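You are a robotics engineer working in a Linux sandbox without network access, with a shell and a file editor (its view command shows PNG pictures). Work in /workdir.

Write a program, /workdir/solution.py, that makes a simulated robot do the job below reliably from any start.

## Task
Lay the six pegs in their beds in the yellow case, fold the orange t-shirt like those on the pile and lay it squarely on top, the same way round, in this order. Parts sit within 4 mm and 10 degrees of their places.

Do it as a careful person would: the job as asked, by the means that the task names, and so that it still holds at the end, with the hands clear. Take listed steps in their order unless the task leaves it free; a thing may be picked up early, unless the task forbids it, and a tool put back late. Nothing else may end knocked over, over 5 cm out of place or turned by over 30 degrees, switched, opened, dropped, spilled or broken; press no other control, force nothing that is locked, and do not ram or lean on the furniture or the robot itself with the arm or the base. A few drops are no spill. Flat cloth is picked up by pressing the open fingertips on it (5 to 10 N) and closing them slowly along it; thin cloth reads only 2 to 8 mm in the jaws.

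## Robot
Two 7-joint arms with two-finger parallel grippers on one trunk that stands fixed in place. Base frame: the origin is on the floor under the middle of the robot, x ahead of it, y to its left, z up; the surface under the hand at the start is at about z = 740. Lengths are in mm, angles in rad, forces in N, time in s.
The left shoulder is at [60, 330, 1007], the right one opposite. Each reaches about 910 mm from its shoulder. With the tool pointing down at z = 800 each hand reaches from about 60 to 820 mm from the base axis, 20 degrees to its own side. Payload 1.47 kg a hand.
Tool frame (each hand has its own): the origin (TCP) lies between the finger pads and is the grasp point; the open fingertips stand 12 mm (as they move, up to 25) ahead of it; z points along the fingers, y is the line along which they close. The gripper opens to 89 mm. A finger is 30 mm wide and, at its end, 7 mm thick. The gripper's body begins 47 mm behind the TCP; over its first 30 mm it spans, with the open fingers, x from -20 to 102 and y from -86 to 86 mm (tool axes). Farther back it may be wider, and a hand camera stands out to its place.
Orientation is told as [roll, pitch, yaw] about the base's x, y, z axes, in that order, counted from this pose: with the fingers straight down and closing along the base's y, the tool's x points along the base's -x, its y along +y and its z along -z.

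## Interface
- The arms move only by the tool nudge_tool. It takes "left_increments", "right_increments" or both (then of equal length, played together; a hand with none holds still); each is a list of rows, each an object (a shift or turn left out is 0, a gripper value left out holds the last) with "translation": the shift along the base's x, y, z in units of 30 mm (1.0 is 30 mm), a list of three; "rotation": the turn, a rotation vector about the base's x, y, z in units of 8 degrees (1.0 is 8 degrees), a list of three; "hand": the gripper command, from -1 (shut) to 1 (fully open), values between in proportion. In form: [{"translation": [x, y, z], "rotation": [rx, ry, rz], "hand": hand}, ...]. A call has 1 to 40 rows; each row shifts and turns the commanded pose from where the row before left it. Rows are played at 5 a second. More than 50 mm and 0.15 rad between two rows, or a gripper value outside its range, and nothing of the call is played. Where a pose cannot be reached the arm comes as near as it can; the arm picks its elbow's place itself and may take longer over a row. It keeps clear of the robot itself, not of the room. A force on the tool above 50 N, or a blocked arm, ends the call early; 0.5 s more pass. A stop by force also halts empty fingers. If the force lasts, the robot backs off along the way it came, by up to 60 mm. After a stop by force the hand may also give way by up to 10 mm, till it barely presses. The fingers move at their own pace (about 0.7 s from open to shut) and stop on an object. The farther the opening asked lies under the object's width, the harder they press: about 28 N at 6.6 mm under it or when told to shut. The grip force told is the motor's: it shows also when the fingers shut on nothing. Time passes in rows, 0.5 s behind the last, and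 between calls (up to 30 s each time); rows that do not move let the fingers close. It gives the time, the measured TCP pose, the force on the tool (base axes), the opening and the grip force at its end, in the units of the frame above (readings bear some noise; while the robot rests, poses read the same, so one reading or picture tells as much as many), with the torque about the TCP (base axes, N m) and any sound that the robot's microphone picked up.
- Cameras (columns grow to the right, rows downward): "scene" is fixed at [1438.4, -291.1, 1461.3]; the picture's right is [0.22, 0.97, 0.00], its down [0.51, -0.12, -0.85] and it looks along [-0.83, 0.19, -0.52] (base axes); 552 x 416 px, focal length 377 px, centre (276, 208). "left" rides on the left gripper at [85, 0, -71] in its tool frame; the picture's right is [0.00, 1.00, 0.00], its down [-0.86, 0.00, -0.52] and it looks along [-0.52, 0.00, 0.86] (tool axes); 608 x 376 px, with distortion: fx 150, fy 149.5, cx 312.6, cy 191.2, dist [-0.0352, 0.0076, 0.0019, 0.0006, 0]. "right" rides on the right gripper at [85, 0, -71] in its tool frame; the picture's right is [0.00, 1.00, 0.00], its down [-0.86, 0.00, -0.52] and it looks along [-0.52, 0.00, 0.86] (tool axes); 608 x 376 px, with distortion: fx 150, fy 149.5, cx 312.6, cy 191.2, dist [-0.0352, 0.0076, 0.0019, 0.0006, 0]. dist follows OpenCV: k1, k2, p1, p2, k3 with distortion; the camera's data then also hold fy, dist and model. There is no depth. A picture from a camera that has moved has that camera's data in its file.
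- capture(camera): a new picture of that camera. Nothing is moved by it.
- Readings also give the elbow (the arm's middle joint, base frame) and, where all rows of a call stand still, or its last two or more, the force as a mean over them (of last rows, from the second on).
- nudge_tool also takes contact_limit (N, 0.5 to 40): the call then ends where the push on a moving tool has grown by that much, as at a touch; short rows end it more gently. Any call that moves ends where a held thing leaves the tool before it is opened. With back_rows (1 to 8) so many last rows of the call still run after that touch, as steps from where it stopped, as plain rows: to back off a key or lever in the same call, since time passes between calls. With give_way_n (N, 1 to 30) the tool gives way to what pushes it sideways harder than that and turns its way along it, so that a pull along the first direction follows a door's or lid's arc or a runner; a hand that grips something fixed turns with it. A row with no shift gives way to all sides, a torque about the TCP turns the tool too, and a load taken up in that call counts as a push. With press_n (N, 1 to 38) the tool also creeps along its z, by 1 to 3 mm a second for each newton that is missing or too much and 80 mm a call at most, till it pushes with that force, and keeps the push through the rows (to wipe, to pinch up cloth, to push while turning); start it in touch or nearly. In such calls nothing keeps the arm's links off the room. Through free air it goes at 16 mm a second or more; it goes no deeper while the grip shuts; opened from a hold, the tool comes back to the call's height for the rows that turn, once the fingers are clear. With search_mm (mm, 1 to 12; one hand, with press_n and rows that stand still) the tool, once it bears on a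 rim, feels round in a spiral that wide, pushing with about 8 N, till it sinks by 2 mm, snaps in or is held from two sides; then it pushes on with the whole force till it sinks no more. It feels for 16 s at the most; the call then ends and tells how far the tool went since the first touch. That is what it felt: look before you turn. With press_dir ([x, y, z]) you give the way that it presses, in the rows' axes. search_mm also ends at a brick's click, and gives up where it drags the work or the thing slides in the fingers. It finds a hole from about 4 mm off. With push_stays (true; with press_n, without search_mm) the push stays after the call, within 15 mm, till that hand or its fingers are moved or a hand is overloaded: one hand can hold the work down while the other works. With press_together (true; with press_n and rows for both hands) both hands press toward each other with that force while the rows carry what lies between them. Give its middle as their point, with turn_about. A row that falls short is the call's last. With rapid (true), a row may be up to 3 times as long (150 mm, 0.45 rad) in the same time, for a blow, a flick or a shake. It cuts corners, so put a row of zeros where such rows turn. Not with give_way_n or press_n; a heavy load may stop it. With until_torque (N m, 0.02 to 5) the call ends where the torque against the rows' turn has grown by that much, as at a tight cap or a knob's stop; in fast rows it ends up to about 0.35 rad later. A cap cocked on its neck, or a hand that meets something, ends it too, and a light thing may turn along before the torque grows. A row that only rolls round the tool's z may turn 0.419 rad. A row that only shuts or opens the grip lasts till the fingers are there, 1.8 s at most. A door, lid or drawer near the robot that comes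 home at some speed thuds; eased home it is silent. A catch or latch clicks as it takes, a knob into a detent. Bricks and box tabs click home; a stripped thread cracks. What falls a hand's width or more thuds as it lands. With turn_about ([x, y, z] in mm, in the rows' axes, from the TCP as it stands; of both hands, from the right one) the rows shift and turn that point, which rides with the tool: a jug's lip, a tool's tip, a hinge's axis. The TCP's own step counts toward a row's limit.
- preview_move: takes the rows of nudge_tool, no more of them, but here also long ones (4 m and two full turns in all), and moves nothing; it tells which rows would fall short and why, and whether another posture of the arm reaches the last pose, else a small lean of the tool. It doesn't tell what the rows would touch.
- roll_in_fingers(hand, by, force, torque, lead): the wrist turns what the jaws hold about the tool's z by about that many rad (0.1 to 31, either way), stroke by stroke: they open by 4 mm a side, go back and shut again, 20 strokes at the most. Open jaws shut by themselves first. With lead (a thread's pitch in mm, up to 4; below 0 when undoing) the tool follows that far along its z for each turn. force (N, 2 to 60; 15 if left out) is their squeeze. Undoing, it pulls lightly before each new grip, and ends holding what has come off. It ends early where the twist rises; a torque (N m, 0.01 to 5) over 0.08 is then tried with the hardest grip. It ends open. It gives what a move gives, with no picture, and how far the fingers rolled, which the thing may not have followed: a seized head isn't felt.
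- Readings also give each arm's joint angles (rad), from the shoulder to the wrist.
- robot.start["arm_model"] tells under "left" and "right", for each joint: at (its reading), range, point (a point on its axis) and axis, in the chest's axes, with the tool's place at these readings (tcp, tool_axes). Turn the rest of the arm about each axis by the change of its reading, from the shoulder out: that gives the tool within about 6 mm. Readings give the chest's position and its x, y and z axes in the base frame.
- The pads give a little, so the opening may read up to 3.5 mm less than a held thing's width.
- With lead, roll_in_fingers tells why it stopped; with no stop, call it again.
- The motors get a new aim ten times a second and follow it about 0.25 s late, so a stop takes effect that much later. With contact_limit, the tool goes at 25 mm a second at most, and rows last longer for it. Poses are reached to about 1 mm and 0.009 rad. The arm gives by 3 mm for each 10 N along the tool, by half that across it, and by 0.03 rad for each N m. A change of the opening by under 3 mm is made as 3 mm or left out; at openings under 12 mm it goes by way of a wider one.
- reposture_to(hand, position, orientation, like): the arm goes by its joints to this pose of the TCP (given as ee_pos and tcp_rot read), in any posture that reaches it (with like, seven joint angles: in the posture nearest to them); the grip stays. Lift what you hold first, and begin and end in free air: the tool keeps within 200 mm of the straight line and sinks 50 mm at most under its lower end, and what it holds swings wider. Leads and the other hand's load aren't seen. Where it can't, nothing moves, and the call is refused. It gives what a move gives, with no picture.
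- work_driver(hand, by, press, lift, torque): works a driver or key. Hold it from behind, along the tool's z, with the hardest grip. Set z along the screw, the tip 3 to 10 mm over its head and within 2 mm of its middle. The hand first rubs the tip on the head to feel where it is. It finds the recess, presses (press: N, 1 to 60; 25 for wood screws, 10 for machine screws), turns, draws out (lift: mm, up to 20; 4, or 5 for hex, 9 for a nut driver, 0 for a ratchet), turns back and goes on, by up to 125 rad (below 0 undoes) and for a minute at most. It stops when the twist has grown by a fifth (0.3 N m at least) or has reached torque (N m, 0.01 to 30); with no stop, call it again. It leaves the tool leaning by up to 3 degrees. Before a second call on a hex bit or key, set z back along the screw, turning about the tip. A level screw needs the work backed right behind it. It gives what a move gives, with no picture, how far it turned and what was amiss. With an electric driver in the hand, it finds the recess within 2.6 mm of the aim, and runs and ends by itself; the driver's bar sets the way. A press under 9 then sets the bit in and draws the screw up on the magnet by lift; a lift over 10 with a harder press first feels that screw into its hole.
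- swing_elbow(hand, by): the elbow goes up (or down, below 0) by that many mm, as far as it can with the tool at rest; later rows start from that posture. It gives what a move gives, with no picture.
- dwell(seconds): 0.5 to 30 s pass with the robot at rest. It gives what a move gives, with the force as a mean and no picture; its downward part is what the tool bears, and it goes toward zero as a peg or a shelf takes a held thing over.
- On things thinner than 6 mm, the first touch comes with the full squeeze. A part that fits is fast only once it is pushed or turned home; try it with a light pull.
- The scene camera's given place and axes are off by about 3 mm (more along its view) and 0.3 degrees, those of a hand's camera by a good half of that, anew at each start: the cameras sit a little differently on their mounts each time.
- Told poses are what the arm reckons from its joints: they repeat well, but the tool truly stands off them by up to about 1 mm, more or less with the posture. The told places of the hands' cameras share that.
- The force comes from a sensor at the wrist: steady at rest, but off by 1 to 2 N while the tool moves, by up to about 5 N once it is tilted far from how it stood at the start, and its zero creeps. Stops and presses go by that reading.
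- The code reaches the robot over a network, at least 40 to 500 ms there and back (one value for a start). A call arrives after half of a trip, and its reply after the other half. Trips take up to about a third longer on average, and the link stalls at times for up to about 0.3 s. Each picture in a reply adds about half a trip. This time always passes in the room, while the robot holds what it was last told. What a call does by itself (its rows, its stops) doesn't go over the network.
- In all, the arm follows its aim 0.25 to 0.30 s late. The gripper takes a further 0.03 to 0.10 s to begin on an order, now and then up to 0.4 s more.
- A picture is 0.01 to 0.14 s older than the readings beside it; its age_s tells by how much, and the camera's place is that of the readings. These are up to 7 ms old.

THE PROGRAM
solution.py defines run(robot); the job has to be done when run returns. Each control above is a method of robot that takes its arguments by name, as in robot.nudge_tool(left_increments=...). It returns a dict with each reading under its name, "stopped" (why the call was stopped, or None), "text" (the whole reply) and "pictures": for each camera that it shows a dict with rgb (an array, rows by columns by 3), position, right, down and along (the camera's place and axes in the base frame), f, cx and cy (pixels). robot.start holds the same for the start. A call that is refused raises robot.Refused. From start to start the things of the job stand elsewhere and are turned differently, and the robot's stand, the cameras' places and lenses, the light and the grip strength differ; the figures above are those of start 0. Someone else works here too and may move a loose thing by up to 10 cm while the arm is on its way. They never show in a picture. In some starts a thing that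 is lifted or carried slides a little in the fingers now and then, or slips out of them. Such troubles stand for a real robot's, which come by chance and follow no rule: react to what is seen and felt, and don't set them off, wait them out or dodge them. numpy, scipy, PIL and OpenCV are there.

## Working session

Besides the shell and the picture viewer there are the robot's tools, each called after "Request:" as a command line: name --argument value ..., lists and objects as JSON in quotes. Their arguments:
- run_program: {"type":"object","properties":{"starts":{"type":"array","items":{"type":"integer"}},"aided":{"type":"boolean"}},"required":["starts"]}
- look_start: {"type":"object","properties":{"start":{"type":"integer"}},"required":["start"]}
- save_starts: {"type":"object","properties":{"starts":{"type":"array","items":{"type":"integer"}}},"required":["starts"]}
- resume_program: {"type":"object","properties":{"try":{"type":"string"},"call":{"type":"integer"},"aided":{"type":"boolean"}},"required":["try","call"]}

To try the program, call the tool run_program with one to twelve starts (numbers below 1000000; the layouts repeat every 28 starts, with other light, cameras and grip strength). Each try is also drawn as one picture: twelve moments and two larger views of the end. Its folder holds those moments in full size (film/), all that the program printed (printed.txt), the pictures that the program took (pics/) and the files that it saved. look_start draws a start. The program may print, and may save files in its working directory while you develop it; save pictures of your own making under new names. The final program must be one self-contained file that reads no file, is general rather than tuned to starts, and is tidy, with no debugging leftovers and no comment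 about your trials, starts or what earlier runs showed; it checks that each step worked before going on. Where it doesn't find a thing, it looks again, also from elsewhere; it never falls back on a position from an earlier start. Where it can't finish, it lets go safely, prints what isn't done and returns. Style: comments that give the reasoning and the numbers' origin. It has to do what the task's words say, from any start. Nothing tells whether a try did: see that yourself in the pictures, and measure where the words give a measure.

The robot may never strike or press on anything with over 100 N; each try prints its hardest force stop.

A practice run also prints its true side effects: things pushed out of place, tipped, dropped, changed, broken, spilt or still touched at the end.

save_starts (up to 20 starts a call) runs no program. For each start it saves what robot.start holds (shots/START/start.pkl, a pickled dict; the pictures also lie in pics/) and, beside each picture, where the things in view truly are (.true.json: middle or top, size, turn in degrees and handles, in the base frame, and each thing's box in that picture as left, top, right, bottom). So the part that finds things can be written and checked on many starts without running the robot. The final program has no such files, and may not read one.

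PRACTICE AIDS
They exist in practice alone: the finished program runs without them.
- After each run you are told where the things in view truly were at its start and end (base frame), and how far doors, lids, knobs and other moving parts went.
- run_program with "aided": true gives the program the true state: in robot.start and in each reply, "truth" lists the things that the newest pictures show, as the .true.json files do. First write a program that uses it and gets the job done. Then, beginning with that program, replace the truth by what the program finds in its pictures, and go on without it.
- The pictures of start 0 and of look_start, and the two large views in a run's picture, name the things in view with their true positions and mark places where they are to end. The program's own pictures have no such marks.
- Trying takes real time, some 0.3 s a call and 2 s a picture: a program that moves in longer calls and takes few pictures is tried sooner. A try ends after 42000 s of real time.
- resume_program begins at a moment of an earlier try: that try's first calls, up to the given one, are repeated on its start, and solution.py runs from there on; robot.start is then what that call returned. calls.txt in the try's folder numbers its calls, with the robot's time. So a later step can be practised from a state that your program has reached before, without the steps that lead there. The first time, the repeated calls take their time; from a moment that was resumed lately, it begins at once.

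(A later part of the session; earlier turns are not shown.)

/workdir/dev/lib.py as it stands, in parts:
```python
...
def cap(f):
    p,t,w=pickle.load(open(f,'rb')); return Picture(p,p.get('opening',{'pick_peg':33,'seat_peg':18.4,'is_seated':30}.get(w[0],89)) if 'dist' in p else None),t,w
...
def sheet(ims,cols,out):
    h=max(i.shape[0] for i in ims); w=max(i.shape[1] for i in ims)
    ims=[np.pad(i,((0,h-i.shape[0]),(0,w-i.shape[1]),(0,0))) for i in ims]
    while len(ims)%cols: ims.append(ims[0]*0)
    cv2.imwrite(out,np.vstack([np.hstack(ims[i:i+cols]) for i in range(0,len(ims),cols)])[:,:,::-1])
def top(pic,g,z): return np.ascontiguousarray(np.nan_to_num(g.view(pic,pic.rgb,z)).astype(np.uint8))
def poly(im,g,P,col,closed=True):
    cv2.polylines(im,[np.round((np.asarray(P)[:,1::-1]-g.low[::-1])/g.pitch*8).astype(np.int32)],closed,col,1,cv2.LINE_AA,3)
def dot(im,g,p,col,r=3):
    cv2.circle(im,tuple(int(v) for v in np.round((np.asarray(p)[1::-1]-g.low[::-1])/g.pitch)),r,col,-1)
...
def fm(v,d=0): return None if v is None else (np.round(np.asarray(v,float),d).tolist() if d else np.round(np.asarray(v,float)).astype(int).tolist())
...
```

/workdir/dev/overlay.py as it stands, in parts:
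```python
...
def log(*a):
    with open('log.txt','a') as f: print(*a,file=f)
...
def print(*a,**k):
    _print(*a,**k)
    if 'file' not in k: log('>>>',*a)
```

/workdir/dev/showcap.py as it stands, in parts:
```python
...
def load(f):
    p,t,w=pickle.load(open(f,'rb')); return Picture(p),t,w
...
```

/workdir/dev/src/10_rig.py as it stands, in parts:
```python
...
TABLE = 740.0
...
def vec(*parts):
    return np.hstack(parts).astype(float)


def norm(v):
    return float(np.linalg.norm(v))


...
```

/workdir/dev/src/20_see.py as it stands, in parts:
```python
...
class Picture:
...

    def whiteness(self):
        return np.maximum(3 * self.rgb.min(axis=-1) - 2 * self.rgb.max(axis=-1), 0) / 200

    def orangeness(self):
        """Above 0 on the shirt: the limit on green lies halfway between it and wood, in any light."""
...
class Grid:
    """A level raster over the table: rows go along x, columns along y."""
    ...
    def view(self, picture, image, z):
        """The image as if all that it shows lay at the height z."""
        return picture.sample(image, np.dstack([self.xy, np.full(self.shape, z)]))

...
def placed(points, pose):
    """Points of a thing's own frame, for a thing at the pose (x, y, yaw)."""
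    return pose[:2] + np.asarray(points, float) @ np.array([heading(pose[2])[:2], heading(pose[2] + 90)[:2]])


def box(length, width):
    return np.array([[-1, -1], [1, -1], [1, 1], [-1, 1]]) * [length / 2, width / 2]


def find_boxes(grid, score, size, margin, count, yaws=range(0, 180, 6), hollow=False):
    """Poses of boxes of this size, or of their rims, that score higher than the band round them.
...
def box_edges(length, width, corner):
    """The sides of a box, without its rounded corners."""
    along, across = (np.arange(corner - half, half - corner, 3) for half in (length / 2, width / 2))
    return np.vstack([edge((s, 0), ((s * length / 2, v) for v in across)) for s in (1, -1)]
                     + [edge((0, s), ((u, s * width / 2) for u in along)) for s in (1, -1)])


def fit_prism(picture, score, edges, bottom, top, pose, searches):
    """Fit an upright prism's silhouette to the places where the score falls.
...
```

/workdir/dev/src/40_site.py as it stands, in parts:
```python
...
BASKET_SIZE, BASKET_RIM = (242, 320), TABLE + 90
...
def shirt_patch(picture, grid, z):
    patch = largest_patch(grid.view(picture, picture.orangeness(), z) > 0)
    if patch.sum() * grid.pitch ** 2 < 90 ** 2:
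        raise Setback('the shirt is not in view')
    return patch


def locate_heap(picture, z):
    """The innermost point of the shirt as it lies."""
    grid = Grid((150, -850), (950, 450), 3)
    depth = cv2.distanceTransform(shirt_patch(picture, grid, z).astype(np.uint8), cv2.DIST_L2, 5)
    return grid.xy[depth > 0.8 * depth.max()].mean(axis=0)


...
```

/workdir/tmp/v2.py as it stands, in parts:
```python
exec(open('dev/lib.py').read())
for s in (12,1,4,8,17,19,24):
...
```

View /workdir/tmp/m1.png

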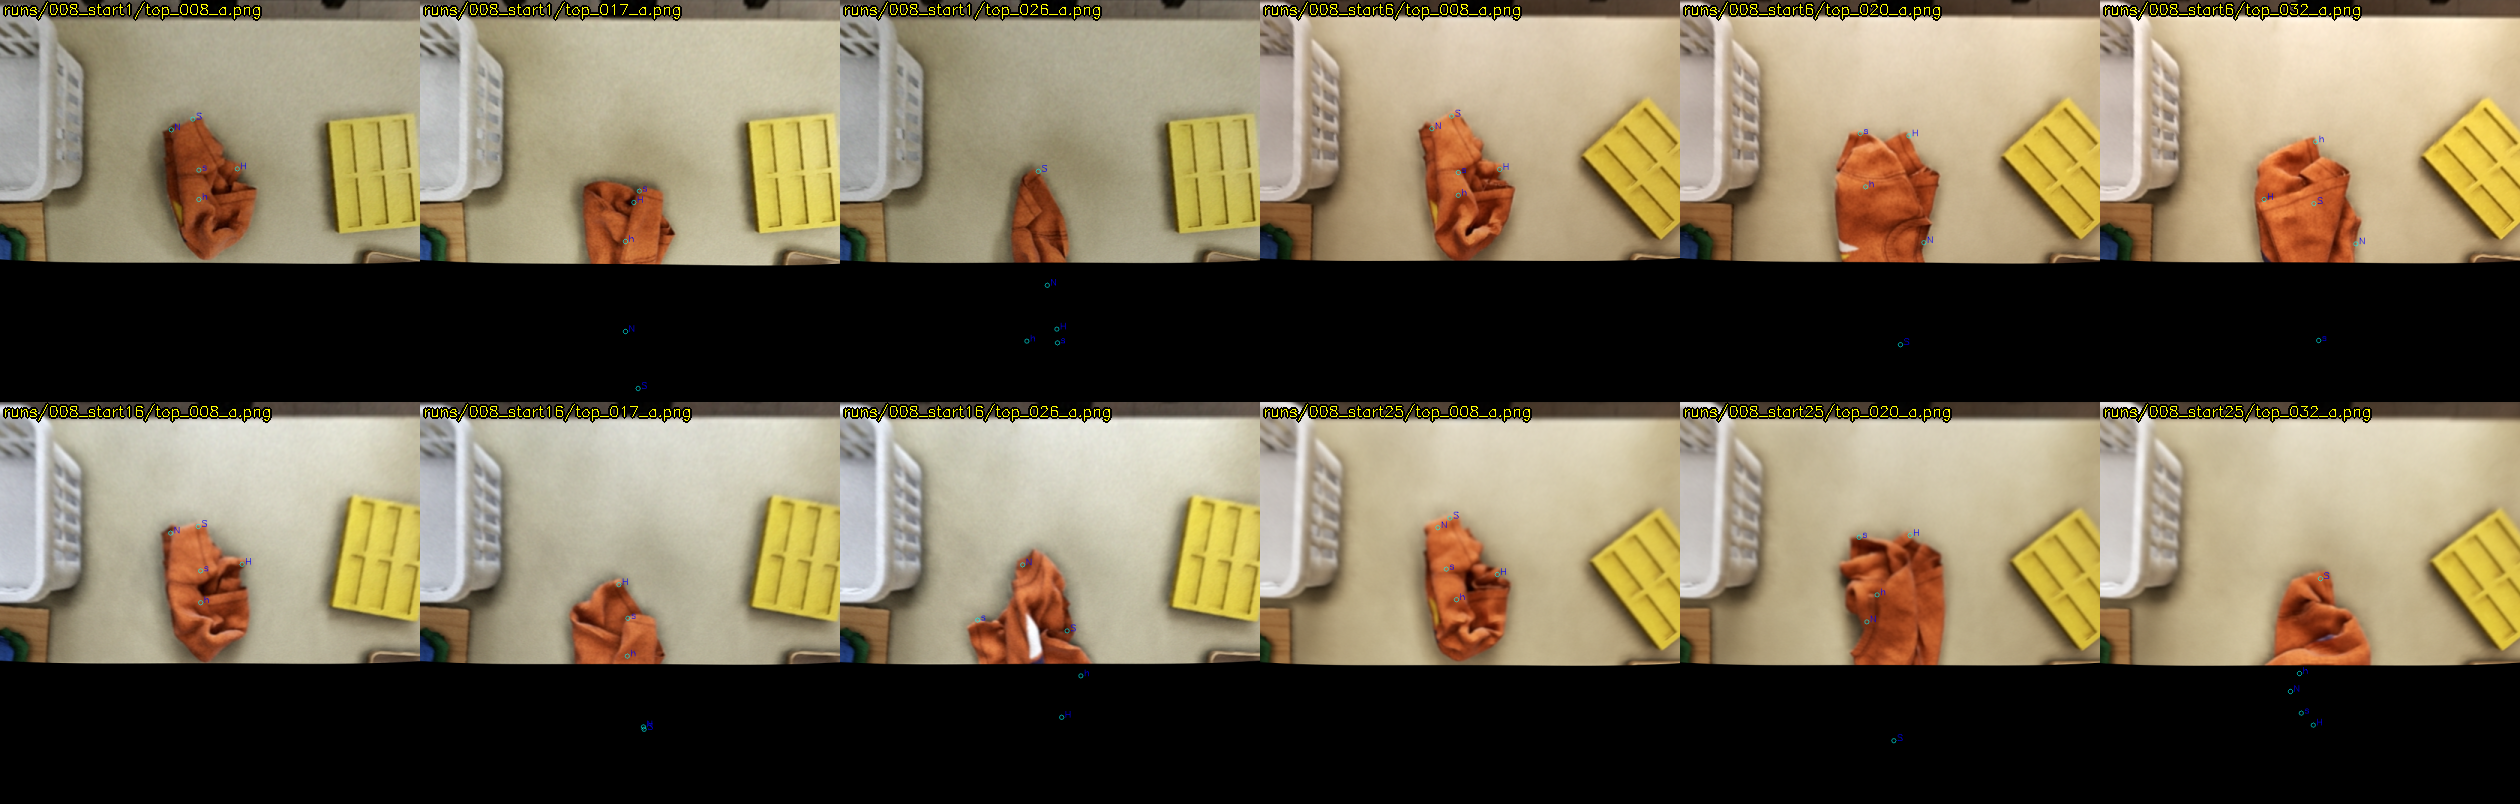

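```bash
cd /workdir; cut -c1-200 runs/021_start0/log.txt | tail -22; cat > tmp/v3.py <<'E'
exec(open('dev/lib.py').read())
ims=[]
for f in ['runs/021_start0/cap_014.pkl','runs/021_start0/cap_016.pkl','runs/021_start0/cap_018.pkl','runs/021_start12/cap_014.pkl']:
    p,t,w=cap(f)
    near=locate_heap(p,BASKET_RIM-40)
    grid = Grid(near[:2] - [200, 240], near[:2] + [200, 240], 4)
    (c, pose0), = find_boxes(grid, grid.view(p, p.whiteness(), BASKET_RIM), BASKET_SIZE, 14, 1, range(-12, 13, 3), hollow=True)
    pose, sc, share = fit_prism(p, p.whiteness(), box_edges(*BASKET_SIZE, 35), BASKET_RIM, BASKET_RIM, pose0, [9, 6, 4, 4])
    print(c,pose0,pose,sc,share,[x['centre'] for x in t if 'basket' in x['name']])
    g=Grid(near[:2] - [200, 240], near[:2] + [200, 240], 1.2)
    im=top(p,g,BASKET_RIM); poly(im,g,placed(box(*BASKET_SIZE),pose),(255,0,0)); ims.append(im)
    ims.append(np.repeat(np.clip(np.nan_to_num(g.view(p,p.whiteness(),BASKET_RIM))*200,0,255).astype(np.uint8)[...,None],3,2))
sheet(ims,4,'tmp/m1.png')
E
python3 tmp/v3.py
```

```text
#9 look_from t=29.0 r=5 R=[572, -479, 1073] w88.8 g0 [0, 0, 0] 
#10 cap right look_from [[522, -512, 747], [430, -512, 745], [356, -477, 748], [464, -641, 745]] [334, -591, 755] 0.23
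    locate_pile [708.6, -583.8, -1.5]
#11 look_from t=31.3 r=4 R=[610, -583, 952] w88.8 g0 [0, 0, 0] 
#12 cap right look_from [[522, -512, 747], [430, -512, 745], [356, -477, 748], [464, -641, 745]] [334, -591, 755] 0.23
    locate_pile [709.9, -586.1, -1.1]
    locate_board [700.8, -585.2, -3.1]
#13 look_from t=34.7 r=6 R=[369, -586, 1073] w88.8 g0 [0, 0, 0] 
#14 cap right look_from [[522, -512, 747], [430, -512, 745], [356, -477, 748], [464, -641, 745]] [334, -591, 755] 0.23
    locate_heap [428.0, -530.2]
#15 look_from t=36.5 r=3 R=[297, -496, 1073] w88.8 g0 [0, 0, 0] 
#16 cap right look_from [[522, -512, 747], [430, -512, 745], [356, -477, 748], [464, -641, 745]] [334, -591, 755] 0.23
    locate_heap [421.5, -541.1]
#17 look_from t=38.7 r=4 R=[427, -656, 1074] w88.8 g0 [-1, -1, 0] 
#18 cap right look_from [[522, -512, 747], [430, -512, 745], [356, -477, 748], [464, -641, 745]] [334, -591, 755] 0.23
    locate_heap [418.9, -518.2]
#19 look_from t=40.5 r=4 R=[318, -704, 1072] w88.8 g0 [-1, 0, 0] 
#20 cap right look_from [[522, -512, 747], [430, -512, 745], [356, -477, 748], [464, -641, 745]] [334, -591, 755] 0.23
    locate_heap [434.7, -548.6]
#21 look_from t=43.7 r=7 R=[406, -447, 1074] w88.8 g0 [0, 0, 0] 
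#22 cap right look_from [[522, -512, 747], [430, -512, 745], [356, -477, 748], [464, -641, 745]] [334, -591, 755] 0.23
    locate_heap [419.7, -538.6]
0.23914841 [ 420.00943396 -450.24528302    3.        ] [ 4.20821812e+02 -4.55060884e+02  3.46233550e-01] [1.06769944 0.99947473] 0.4065157919182693 [[426.0, -558.0, 785.0]]
0.18334606 [ 401.48192771 -465.10843373    0.        ] [ 398.89082423 -466.09182969    0.68275961] [1.00609748 1.00268498] 0.2803678439313613 [[426.0, -558.0, 785.0]]
0.27255824 [ 430.85526316 -630.22368421    3.        ] [ 430.37616422 -639.61353103    1.69712928] [1.03422929 1.00001453] 0.37657275810956653 [[426.0, -558.0, 785.0]]
0.673652 [ 414.97272727 -561.16363636   -3.        ] [ 414.22673274 -561.52295399   -2.61807496] [1.0123942  1.00947251] 0.8940666779148458 [[418.0, -561.0, 785.0]]
```

View /workdir/tmp/m1.png

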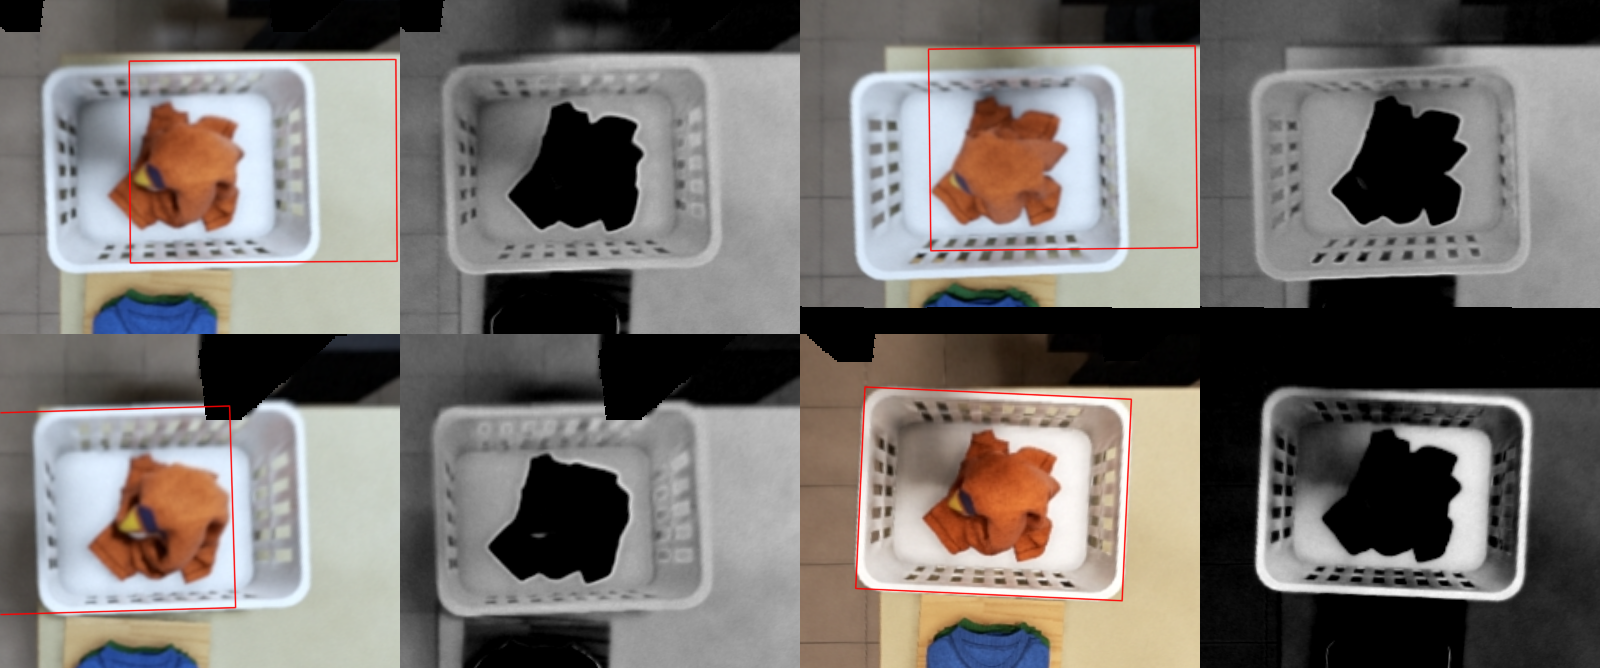

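```bash
cd /workdir; python3 - <<'E'
import re
s=open('dev/src/20_see.py').read()
s=s.replace("""    def whiteness(self):
        return np.maximum(3 * self.rgb.min(axis=-1) - 2 * self.rgb.max(axis=-1), 0) / 200
""","""    def whiteness(self):
        \"\"\"In any light, white has more blue than the table, wood and the floor have.\"\"\"
        return self.rgb[..., 2] / np.percentile(self.rgb[..., 2], 95)
""")
open('dev/src/20_see.py','w').write(s)
E
cat > tmp/v3.py <<'E'
exec(open('dev/lib.py').read())
for f in sorted(glob.glob('runs/021_start0/cap_0[12][02468].pkl')+glob.glob('runs/02[01]_start*/cap_014.pkl')+glob.glob('runs/02[01]_start*/cap_021.pkl')):
    p,t,w=cap(f)
    try: near=locate_heap(p,BASKET_RIM-40)
    except Setback: continue
    grid = Grid(near[:2] - [200, 240], near[:2] + [200, 240], 4)
    (c, pose0), = find_boxes(grid, grid.view(p, p.whiteness(), BASKET_RIM), BASKET_SIZE, 14, 1, range(-12, 13, 3), hollow=True)
    pose, sc, share = fit_prism(p, p.whiteness(), box_edges(*BASKET_SIZE, 35), BASKET_RIM, BASKET_RIM, pose0, [9, 6, 4, 4])
    print(f[5:],round(c,2),fm(pose,1),fm(sc,2),round(share,2),[x['centre'][:2] for x in t if 'basket' in x['name']])
E
python3 tmp/v3.py
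```

```text
021_start0/cap_010.pkl 0.4 [425.9, -554.7, 2.0] [1.02, 1.02] 0.9 [[426.0, -558.0]]
021_start0/cap_012.pkl 0.41 [491.9, -512.4, -1.4] [1.0, 1.02] 0.08 [[426.0, -558.0]]
021_start0/cap_014.pkl 0.3 [422.0, -553.8, 2.0] [1.06, 1.02] 0.77 [[426.0, -558.0]]
021_start0/cap_014.pkl 0.3 [422.0, -553.8, 2.0] [1.06, 1.02] 0.77 [[426.0, -558.0]]
021_start0/cap_016.pkl 0.27 [428.1, -554.2, 2.1] [1.03, 1.02] 0.92 [[426.0, -558.0]]
021_start0/cap_018.pkl 0.39 [427.1, -552.8, 2.0] [1.03, 1.02] 0.91 [[426.0, -558.0]]
021_start0/cap_020.pkl 0.28 [401.5, -554.0, 0.7] [1.0, 1.02] 0.54 [[426.0, -558.0]]
021_start0/cap_022.pkl 0.36 [426.6, -554.7, 1.9] [1.03, 1.02] 0.87 [[426.0, -558.0]]
021_start1/cap_014.pkl 0.31 [433.1, -358.6, -0.3] [1.01, 1.01] 0.94 [[430.0, -360.0]]
021_start1/cap_021.pkl 0.33 [433.5, -382.3, -0.2] [1.01, 1.01] 0.94 [[430.0, -384.0]]
021_start12/cap_014.pkl 0.42 [411.0, -561.4, -2.5] [1.04, 1.01] 0.71 [[418.0, -561.0]]
021_start12/cap_021.pkl 0.42 [417.6, -581.4, -0.8] [1.01, 1.01] 0.9 [[420.0, -580.0]]
021_start17/cap_014.pkl 0.2 [480.9, -460.2, -0.1] [1.03, 1.02] 0.95 [[480.0, -460.0]]
021_start19/cap_014.pkl 0.34 [421.4, -397.3, -4.2] [1.02, 1.01] 0.79 [[418.0, -396.0]]
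021_start19/cap_021.pkl 0.34 [426.1, -432.9, -1.4] [1.02, 1.01] 0.89 [[423.0, -431.0]]
021_start24/cap_014.pkl 0.37 [426.8, -560.5, 0.1] [1.02, 1.02] 0.91 [[430.0, -560.0]]
021_start24/cap_021.pkl 0.41 [427.3, -602.2, 0.1] [1.02, 1.02] 0.9 [[431.0, -602.0]]
021_start4/cap_014.pkl 0.21 [362.0, -563.6, -4.1] [1.04, 0.96] 0.29 [[371.0, -453.0]]
021_start4/cap_021.pkl 0.23 [375.3, -488.8, -1.3] [1.03, 1.03] 0.74 [[375.0, -490.0]]
021_start8/cap_014.pkl 0.3 [463.6, -429.2, -1.4] [1.05, 1.02] 0.74 [[469.0, -431.0]]
021_start8/cap_021.pkl 0.37 [463.2, -499.1, 0.1] [1.06, 1.02] 0.92 [[470.0, -500.0]]
```

```bash
cd /workdir; cat > tmp/v3.py <<'E'
exec(open('dev/lib.py').read())
fs=sorted(set(glob.glob('runs/021_start0/cap_0[12][02468].pkl')+glob.glob('runs/02[01]_start*/cap_014.pkl')+glob.glob('runs/02[01]_start*/cap_021.pkl')+glob.glob('runs/02[01]_start*/cap_010.pkl')))
fs=[f for f in fs if '012.pkl' not in f]
for name,fn in [('b-.5r',lambda r,g,b:(b-0.5*r)/np.percentile(b-0.5*r,95)),('b-.7g',lambda r,g,b:(b-0.7*g)/np.percentile(b-0.7*g,95)),('b/g',lambda r,g,b:2*b/(g+25)),('b/g2',lambda r,g,b:2*b/(g+60))]:
  out=[]
  for f in fs:
    p,t,w=cap(f)
    try: near=locate_heap(p,BASKET_RIM-40)
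    except Setback: continue
    sc_=fn(*np.moveaxis(p.rgb,-1,0))
    grid = Grid(near[:2] - [160, 170], near[:2] + [160, 170], 4) if 0 else Grid(near[:2] - [200, 240], near[:2] + [200, 240], 4)
    (c, pose0), = find_boxes(grid, grid.view(p, sc_, BASKET_RIM), BASKET_SIZE, 14, 1, range(-12, 13, 3), hollow=True)
    pose, sc, share = fit_prism(p, sc_, box_edges(*BASKET_SIZE, 35), BASKET_RIM, BASKET_RIM, pose0, [9, 6, 4, 4])
    tr=[x['centre'][:2] for x in t if 'basket' in x['name']][0]
    out.append(f'{norm(pose[:2]-tr):.0f}/{share:.2f}')
  print(name,' '.join(out))
E
python3 tmp/v3.py
```

```text
b-.5r 3/0.89 6/0.77 4/0.95 5/0.91 25/0.54 3/0.89 9/0.86 3/0.94 4/0.94 3/0.82 4/0.82 3/0.91 2/0.89 1/0.94 4/0.83 4/0.84 4/0.90 5/0.95 3/0.91 4/0.90 68/0.27 1/0.72 2/0.83 3/0.85 4/0.83 2/0.96
b-.7g 3/0.86 6/0.77 4/0.95 5/0.91 5/0.94 3/0.89 9/0.85 3/0.92 4/0.92 3/0.82 4/0.86 3/0.91 2/0.87 1/0.93 4/0.83 4/0.85 4/0.91 5/0.93 3/0.90 4/0.89 68/0.26 1/0.78 2/0.88 3/0.84 3/0.82 2/0.96
b/g 129/0.03 152/0.08 117/0.09 86/0.07 141/0.08 130/0.11 126/0.25 142/0.10 151/0.11 96/0.39 145/0.07 148/0.10 135/0.26 149/0.08 92/0.07 143/0.16 154/0.09 130/0.14 146/0.19 108/0.08 67/0.28 137/0.21 153/0.09 120/0.23 149/0.04 153/0.06
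b/g2 129/0.02 152/0.06 117/0.12 5/0.85 142/0.08 134/0.17 69/0.55 154/0.07 4/0.93 4/0.80 8/0.71 147/0.07 135/0.25 149/0.07 88/0.47 3/0.66 155/0.08 5/0.78 3/0.86 4/0.72 67/0.27 138/0.19 153/0.08 2/0.80 6/0.70 7/0.87
```

```bash
cd /workdir; python3 - <<'E'
s=open('dev/src/20_see.py').read()
s=s.replace("""        \"\"\"In any light, white has more blue than the table, wood and the floor have.\"\"\"
        return self.rgb[..., 2] / np.percentile(self.rgb[..., 2], 95)
""","""        \"\"\"In any light, white has more blue than the table, wood and the floor have.\"\"\"
        blue = self.rgb[..., 2] - 0.7 * self.rgb[..., 1]
        return blue / np.percentile(blue, 95)
""")
open('dev/src/20_see.py','w').write(s)
E
cat > tmp/v3.py <<'E'
exec(open('dev/lib.py').read())
ims=[]
for s in (12,1,4,8,17,19,24):
    f=[f for f in sorted(glob.glob(f'runs/021_start{s}/cap_*.pkl')) if cap(f)[2][1]=='search'][-1]
    p,t,w=cap(f)
    sh=[x for x in t if x['name']=='orange t-shirt'][0]
    h=locate_heap(p,TABLE+60); g=Grid(h-130,h+130,0.8); m=shirt_patch(p,g,TABLE+30); c=g.xy[m].mean(0)
    print(s,f[-7:],fm(sh['centre']),sh['top_z'],fm(h-sh['centre'][:2]),fm(c-sh['centre'][:2]),fm(np.array(sh['own_corners'])[:,:2]-sh['centre'][:2]))
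    im=top(p,g,TABLE+60); dot(im,g,h,(0,0,255)); dot(im,g,vec(sh['centre'][:2])-[17,0],(0,255,0)); ims.append(im)
sheet(ims,4,'tmp/m1.png')
for s in (1,6,16,25): print(open(f'runs/008_start{s}/log.txt').read().split('\n')[2:4])
import pickle
L=pickle.load(open('tmp/layouts.pkl','rb')); print(type(L)); print(list(L.items())[0] if isinstance(L,dict) else L[0])
E
python3 tmp/v3.py
```

```text
Traceback (most recent call last):
  File "/workdir/tmp/v3.py", line 4, in <module>
    f=[f for f in sorted(glob.glob(f'runs/021_start{s}/cap_*.pkl')) if cap(f)[2][1]=='search'][-1]
      ~~~~~~~~~~~~~~~~~~~~~~~~~~~~~~~~~~~~~~~~~~~~~~~~~~~~~~~~~~~~~~~~~~~~~~~~~~~~~~~~~~~~~~~~^^^^
IndexError: list index out of range
```

View /workdir/tmp/m1.png

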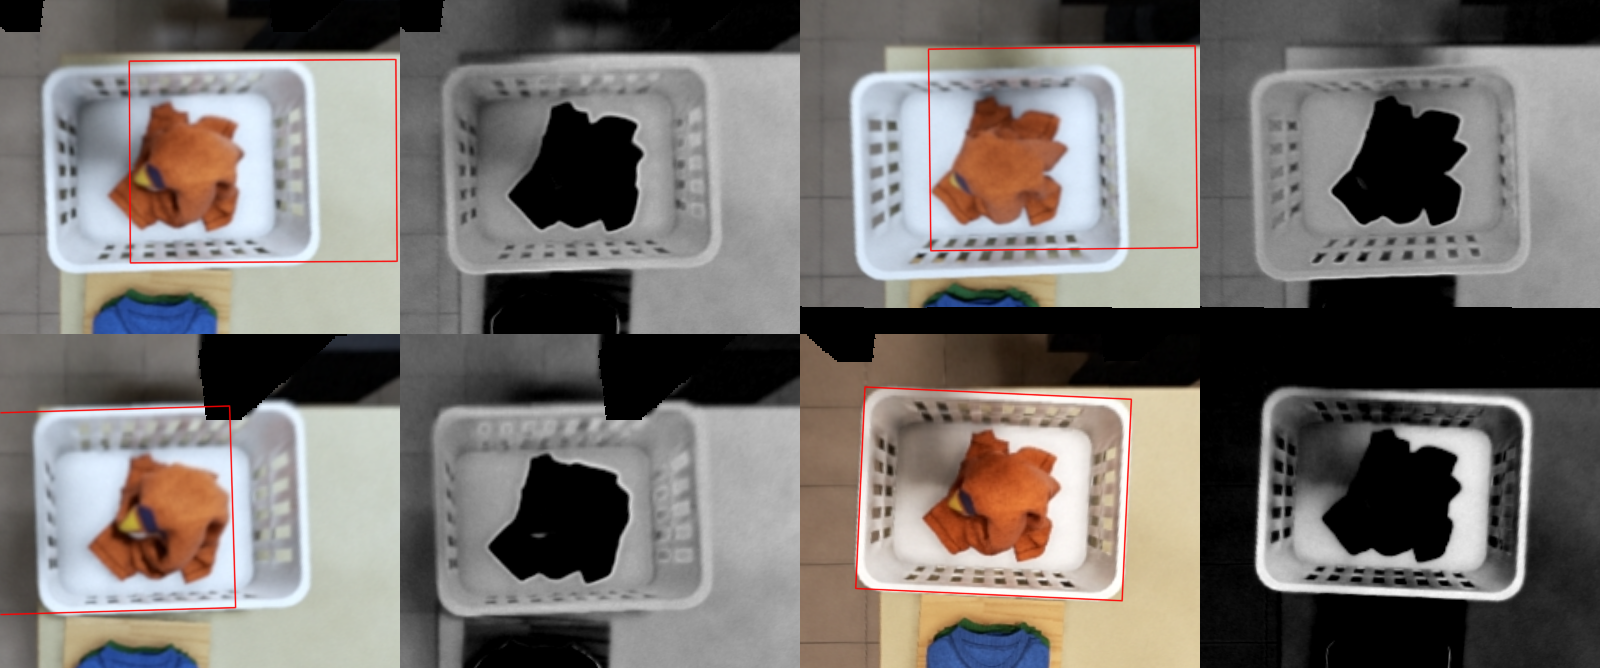

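```bash
cd /workdir; sed -i "s/if cap(f)\[2\]\[1\]=='search'\]/if cap(f)[2][1]=='look_over']/" tmp/v3.py; python3 tmp/v3.py
```

```text
12 021.pkl [422, -569, 778] 858.0 [2, -3] [3, -5] [[97, 30], [5, 35], [-67, 73], [33, -96]]
1 021.pkl [432, -374, 778] 858.0 [2, 12] [9, 1] [[96, 33], [4, 36], [-69, 72], [35, -95]]
4 021.pkl [377, -479, 778] 860.0 [3, -1] [5, -2] [[97, 30], [5, 35], [-67, 74], [32, -96]]
8 021.pkl [471, -490, 777] 856.0 [-2, 12] [4, 0] [[97, 33], [5, 36], [-69, 72], [35, -95]]
17 017.pkl [481, -450, 778] 860.0 [-1, 10] [8, -1] [[97, 32], [5, 36], [-68, 73], [35, -95]]
19 021.pkl [425, -420, 778] 858.0 [8, -4] [9, -5] [[98, 30], [6, 35], [-66, 74], [32, -96]]
24 021.pkl [432, -591, 777] 857.0 [0, 8] [3, -3] [[97, 32], [5, 35], [-68, 72], [35, -95]]
['#3 nudge t=8.8 real=8 L=[500, 380, 1130] 88.8 0.1 [0, 0, 0] R=[414, -350, 828] 60.0 0.0 [0, 0, 0] ', '#4 nudge t=14.5 real=98 L=[500, 380, 1130] 88.8 0.1 [0, 0, 0] R=[414, -350, 828] 7.2 14.5 [0, 0, 0] ']
['#3 nudge t=9.4 real=9 L=[500, 330, 1130] 88.8 0.1 [-1, 0, 1] R=[415, -400, 828] 60.1 0.1 [0, 0, 0] ', '#4 nudge t=15.3 real=107 L=[500, 330, 1130] 88.8 0.1 [-1, 0, 1] R=[415, -400, 828] 7.1 13.4 [0, 0, 0] ']
['#3 nudge t=9.0 real=8 L=[500, 330, 1130] 88.8 0.0 [0, 0, 1] R=[413, -401, 828] 60.0 0.1 [0, 0, 0] ', '#4 nudge t=11.2 real=34 L=[500, 330, 1130] 88.8 0.0 [-1, 0, 1] R=[413, -401, 828] 6.8 18.8 [0, 0, 0] ']
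['#3 nudge t=9.1 real=11 L=[500, 333, 1130] 88.9 0.1 [1, -1, 2] R=[402, -396, 828] 60.1 0.1 [0, 0, 0] ', '#4 nudge t=14.7 real=108 L=[500, 333, 1130] 88.9 0.1 [1, -1, 2] R=[402, -396, 828] 6.8 14.5 [0, 0, 0] ']
<class 'dict'>
(0, {'yellow peg case': {'name': 'yellow peg case', 'centre': [520.0, 137.0, 747.0], 'size': [184.0, 140.0, 15.0], 'yaw': -125.0, 'tilt': 0, 'foot_top_z': [740.0, 755.0]}, 'blue storm peg': {'name': 'blue storm peg', 'centre': [683.0, 114.0, 752.0], 'size': [76.0, 19.0, 16.0], 'yaw': 89.0, 'tilt': 0, 'foot_top_z': [744.0, 760.0]}, 'peg tray': {'name': 'peg tray', 'centre': [732.0, 156.0, 746.0], 'size': [200.0, 150.0, 13.0], 'yaw': 83.0, 'tilt': 0, 'foot_top_z': [740.0, 753.0]}, 'small white clothes basket': {'name': 'small white clothes basket', 'centre': [426.0, -558.0, 785.0], 'size': [320.0, 242.0, 90.0], 'yaw': 92.0, 'tilt': 0, 'foot_top_z': [740.0, 830.0]}, 'laundry soap bar': {'name': 'laundry soap bar', 'centre': [530.0, 640.0, 875.0], 'size': [85.0, 55.0, 30.0], 'yaw': -160.0, 'tilt': 0, 'foot_top_z': [860.0, 890.0]}, 'folded blue shorts': {'name': 'folded blue shorts', 'centre': [689.0, 35.0, 599.0], 'size': [242.0, 219.0, 15.0], 'yaw': 91.0, 'tilt': 0, 'foot_top_z': [591.0, 607.0]}, 'folded grey shorts': {'name': 'folded grey shorts', 'centre': [686.0, 38.0, 584.0], 'size': [242.0, 219.0, 15.0], 'yaw': 89.0, 'tilt': 0, 'foot_top_z': [576.0, 591.0]}, 'shorts pile board': {'name': 'shorts pile board', 'centre': [685.0, 35.0, 573.0], 'size': [260.0, 232.0, 6.0], 'yaw': 90.0, 'tilt': 0, 'foot_top_z': [570.0, 576.0]}, 'wooden swift knob': {'name': 'wooden swift knob', 'centre': [753.0, 170.0, 431.0], 'size': [34.0, 32.0, 24.0], 'yaw': 90.0, 'tilt': 0, 'foot_top_z': [419.0, 443.0]}, 'swift parts tray': {'name': 'swift parts tray', 'centre': [655.0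, 130.0, 426.0], 'size': [245.0, 280.0, 22.0], 'yaw': 90.0, 'tilt': 0, 'foot_top_z': [415.0, 437.0]}, 'black collar': {'name': 'black collar', 'centre': [753.0, 90.0, 423.0], 'size': [26.0, 25.0, 8.0], 'yaw': 90.0, 'tilt': 0, 'foot_top_z': [419.0, 427.0]}, 'pale swift arm': {'name': 'pale swift arm', 'centre': [550.0, -100.0, 440.0], 'size': [440.0, 28.0, 18.0], 'yaw': 180.0, 'tilt': 0, 'foot_top_z': [431.0, 449.0]}, 'folded blue t-shirt': {'name': 'folded blue t-shirt', 'centre': [704.0, -592.0, 776.0], 'size': [180.0, 199.0, 20.0], 'yaw': 88.0, 'tilt': 0, 'foot_top_z': [766.0, 787.0]}, 'folded green t-shirt': {'name': 'folded green t-shirt', 'centre': [701.0, -588.0, 756.0], 'size': [180.0, 199.0, 20.0], 'yaw': 86.0, 'tilt': 0, 'foot_top_z': [743.0, 768.0]}, 't-shirt pile board': {'name': 't-shirt pile board', 'centre': [700.0, -589.0, 743.0], 'size': [220.0, 250.0, 6.0], 'yaw': 87.0, 'tilt': 0, 'foot_top_z': [740.0, 746.0]}})
```

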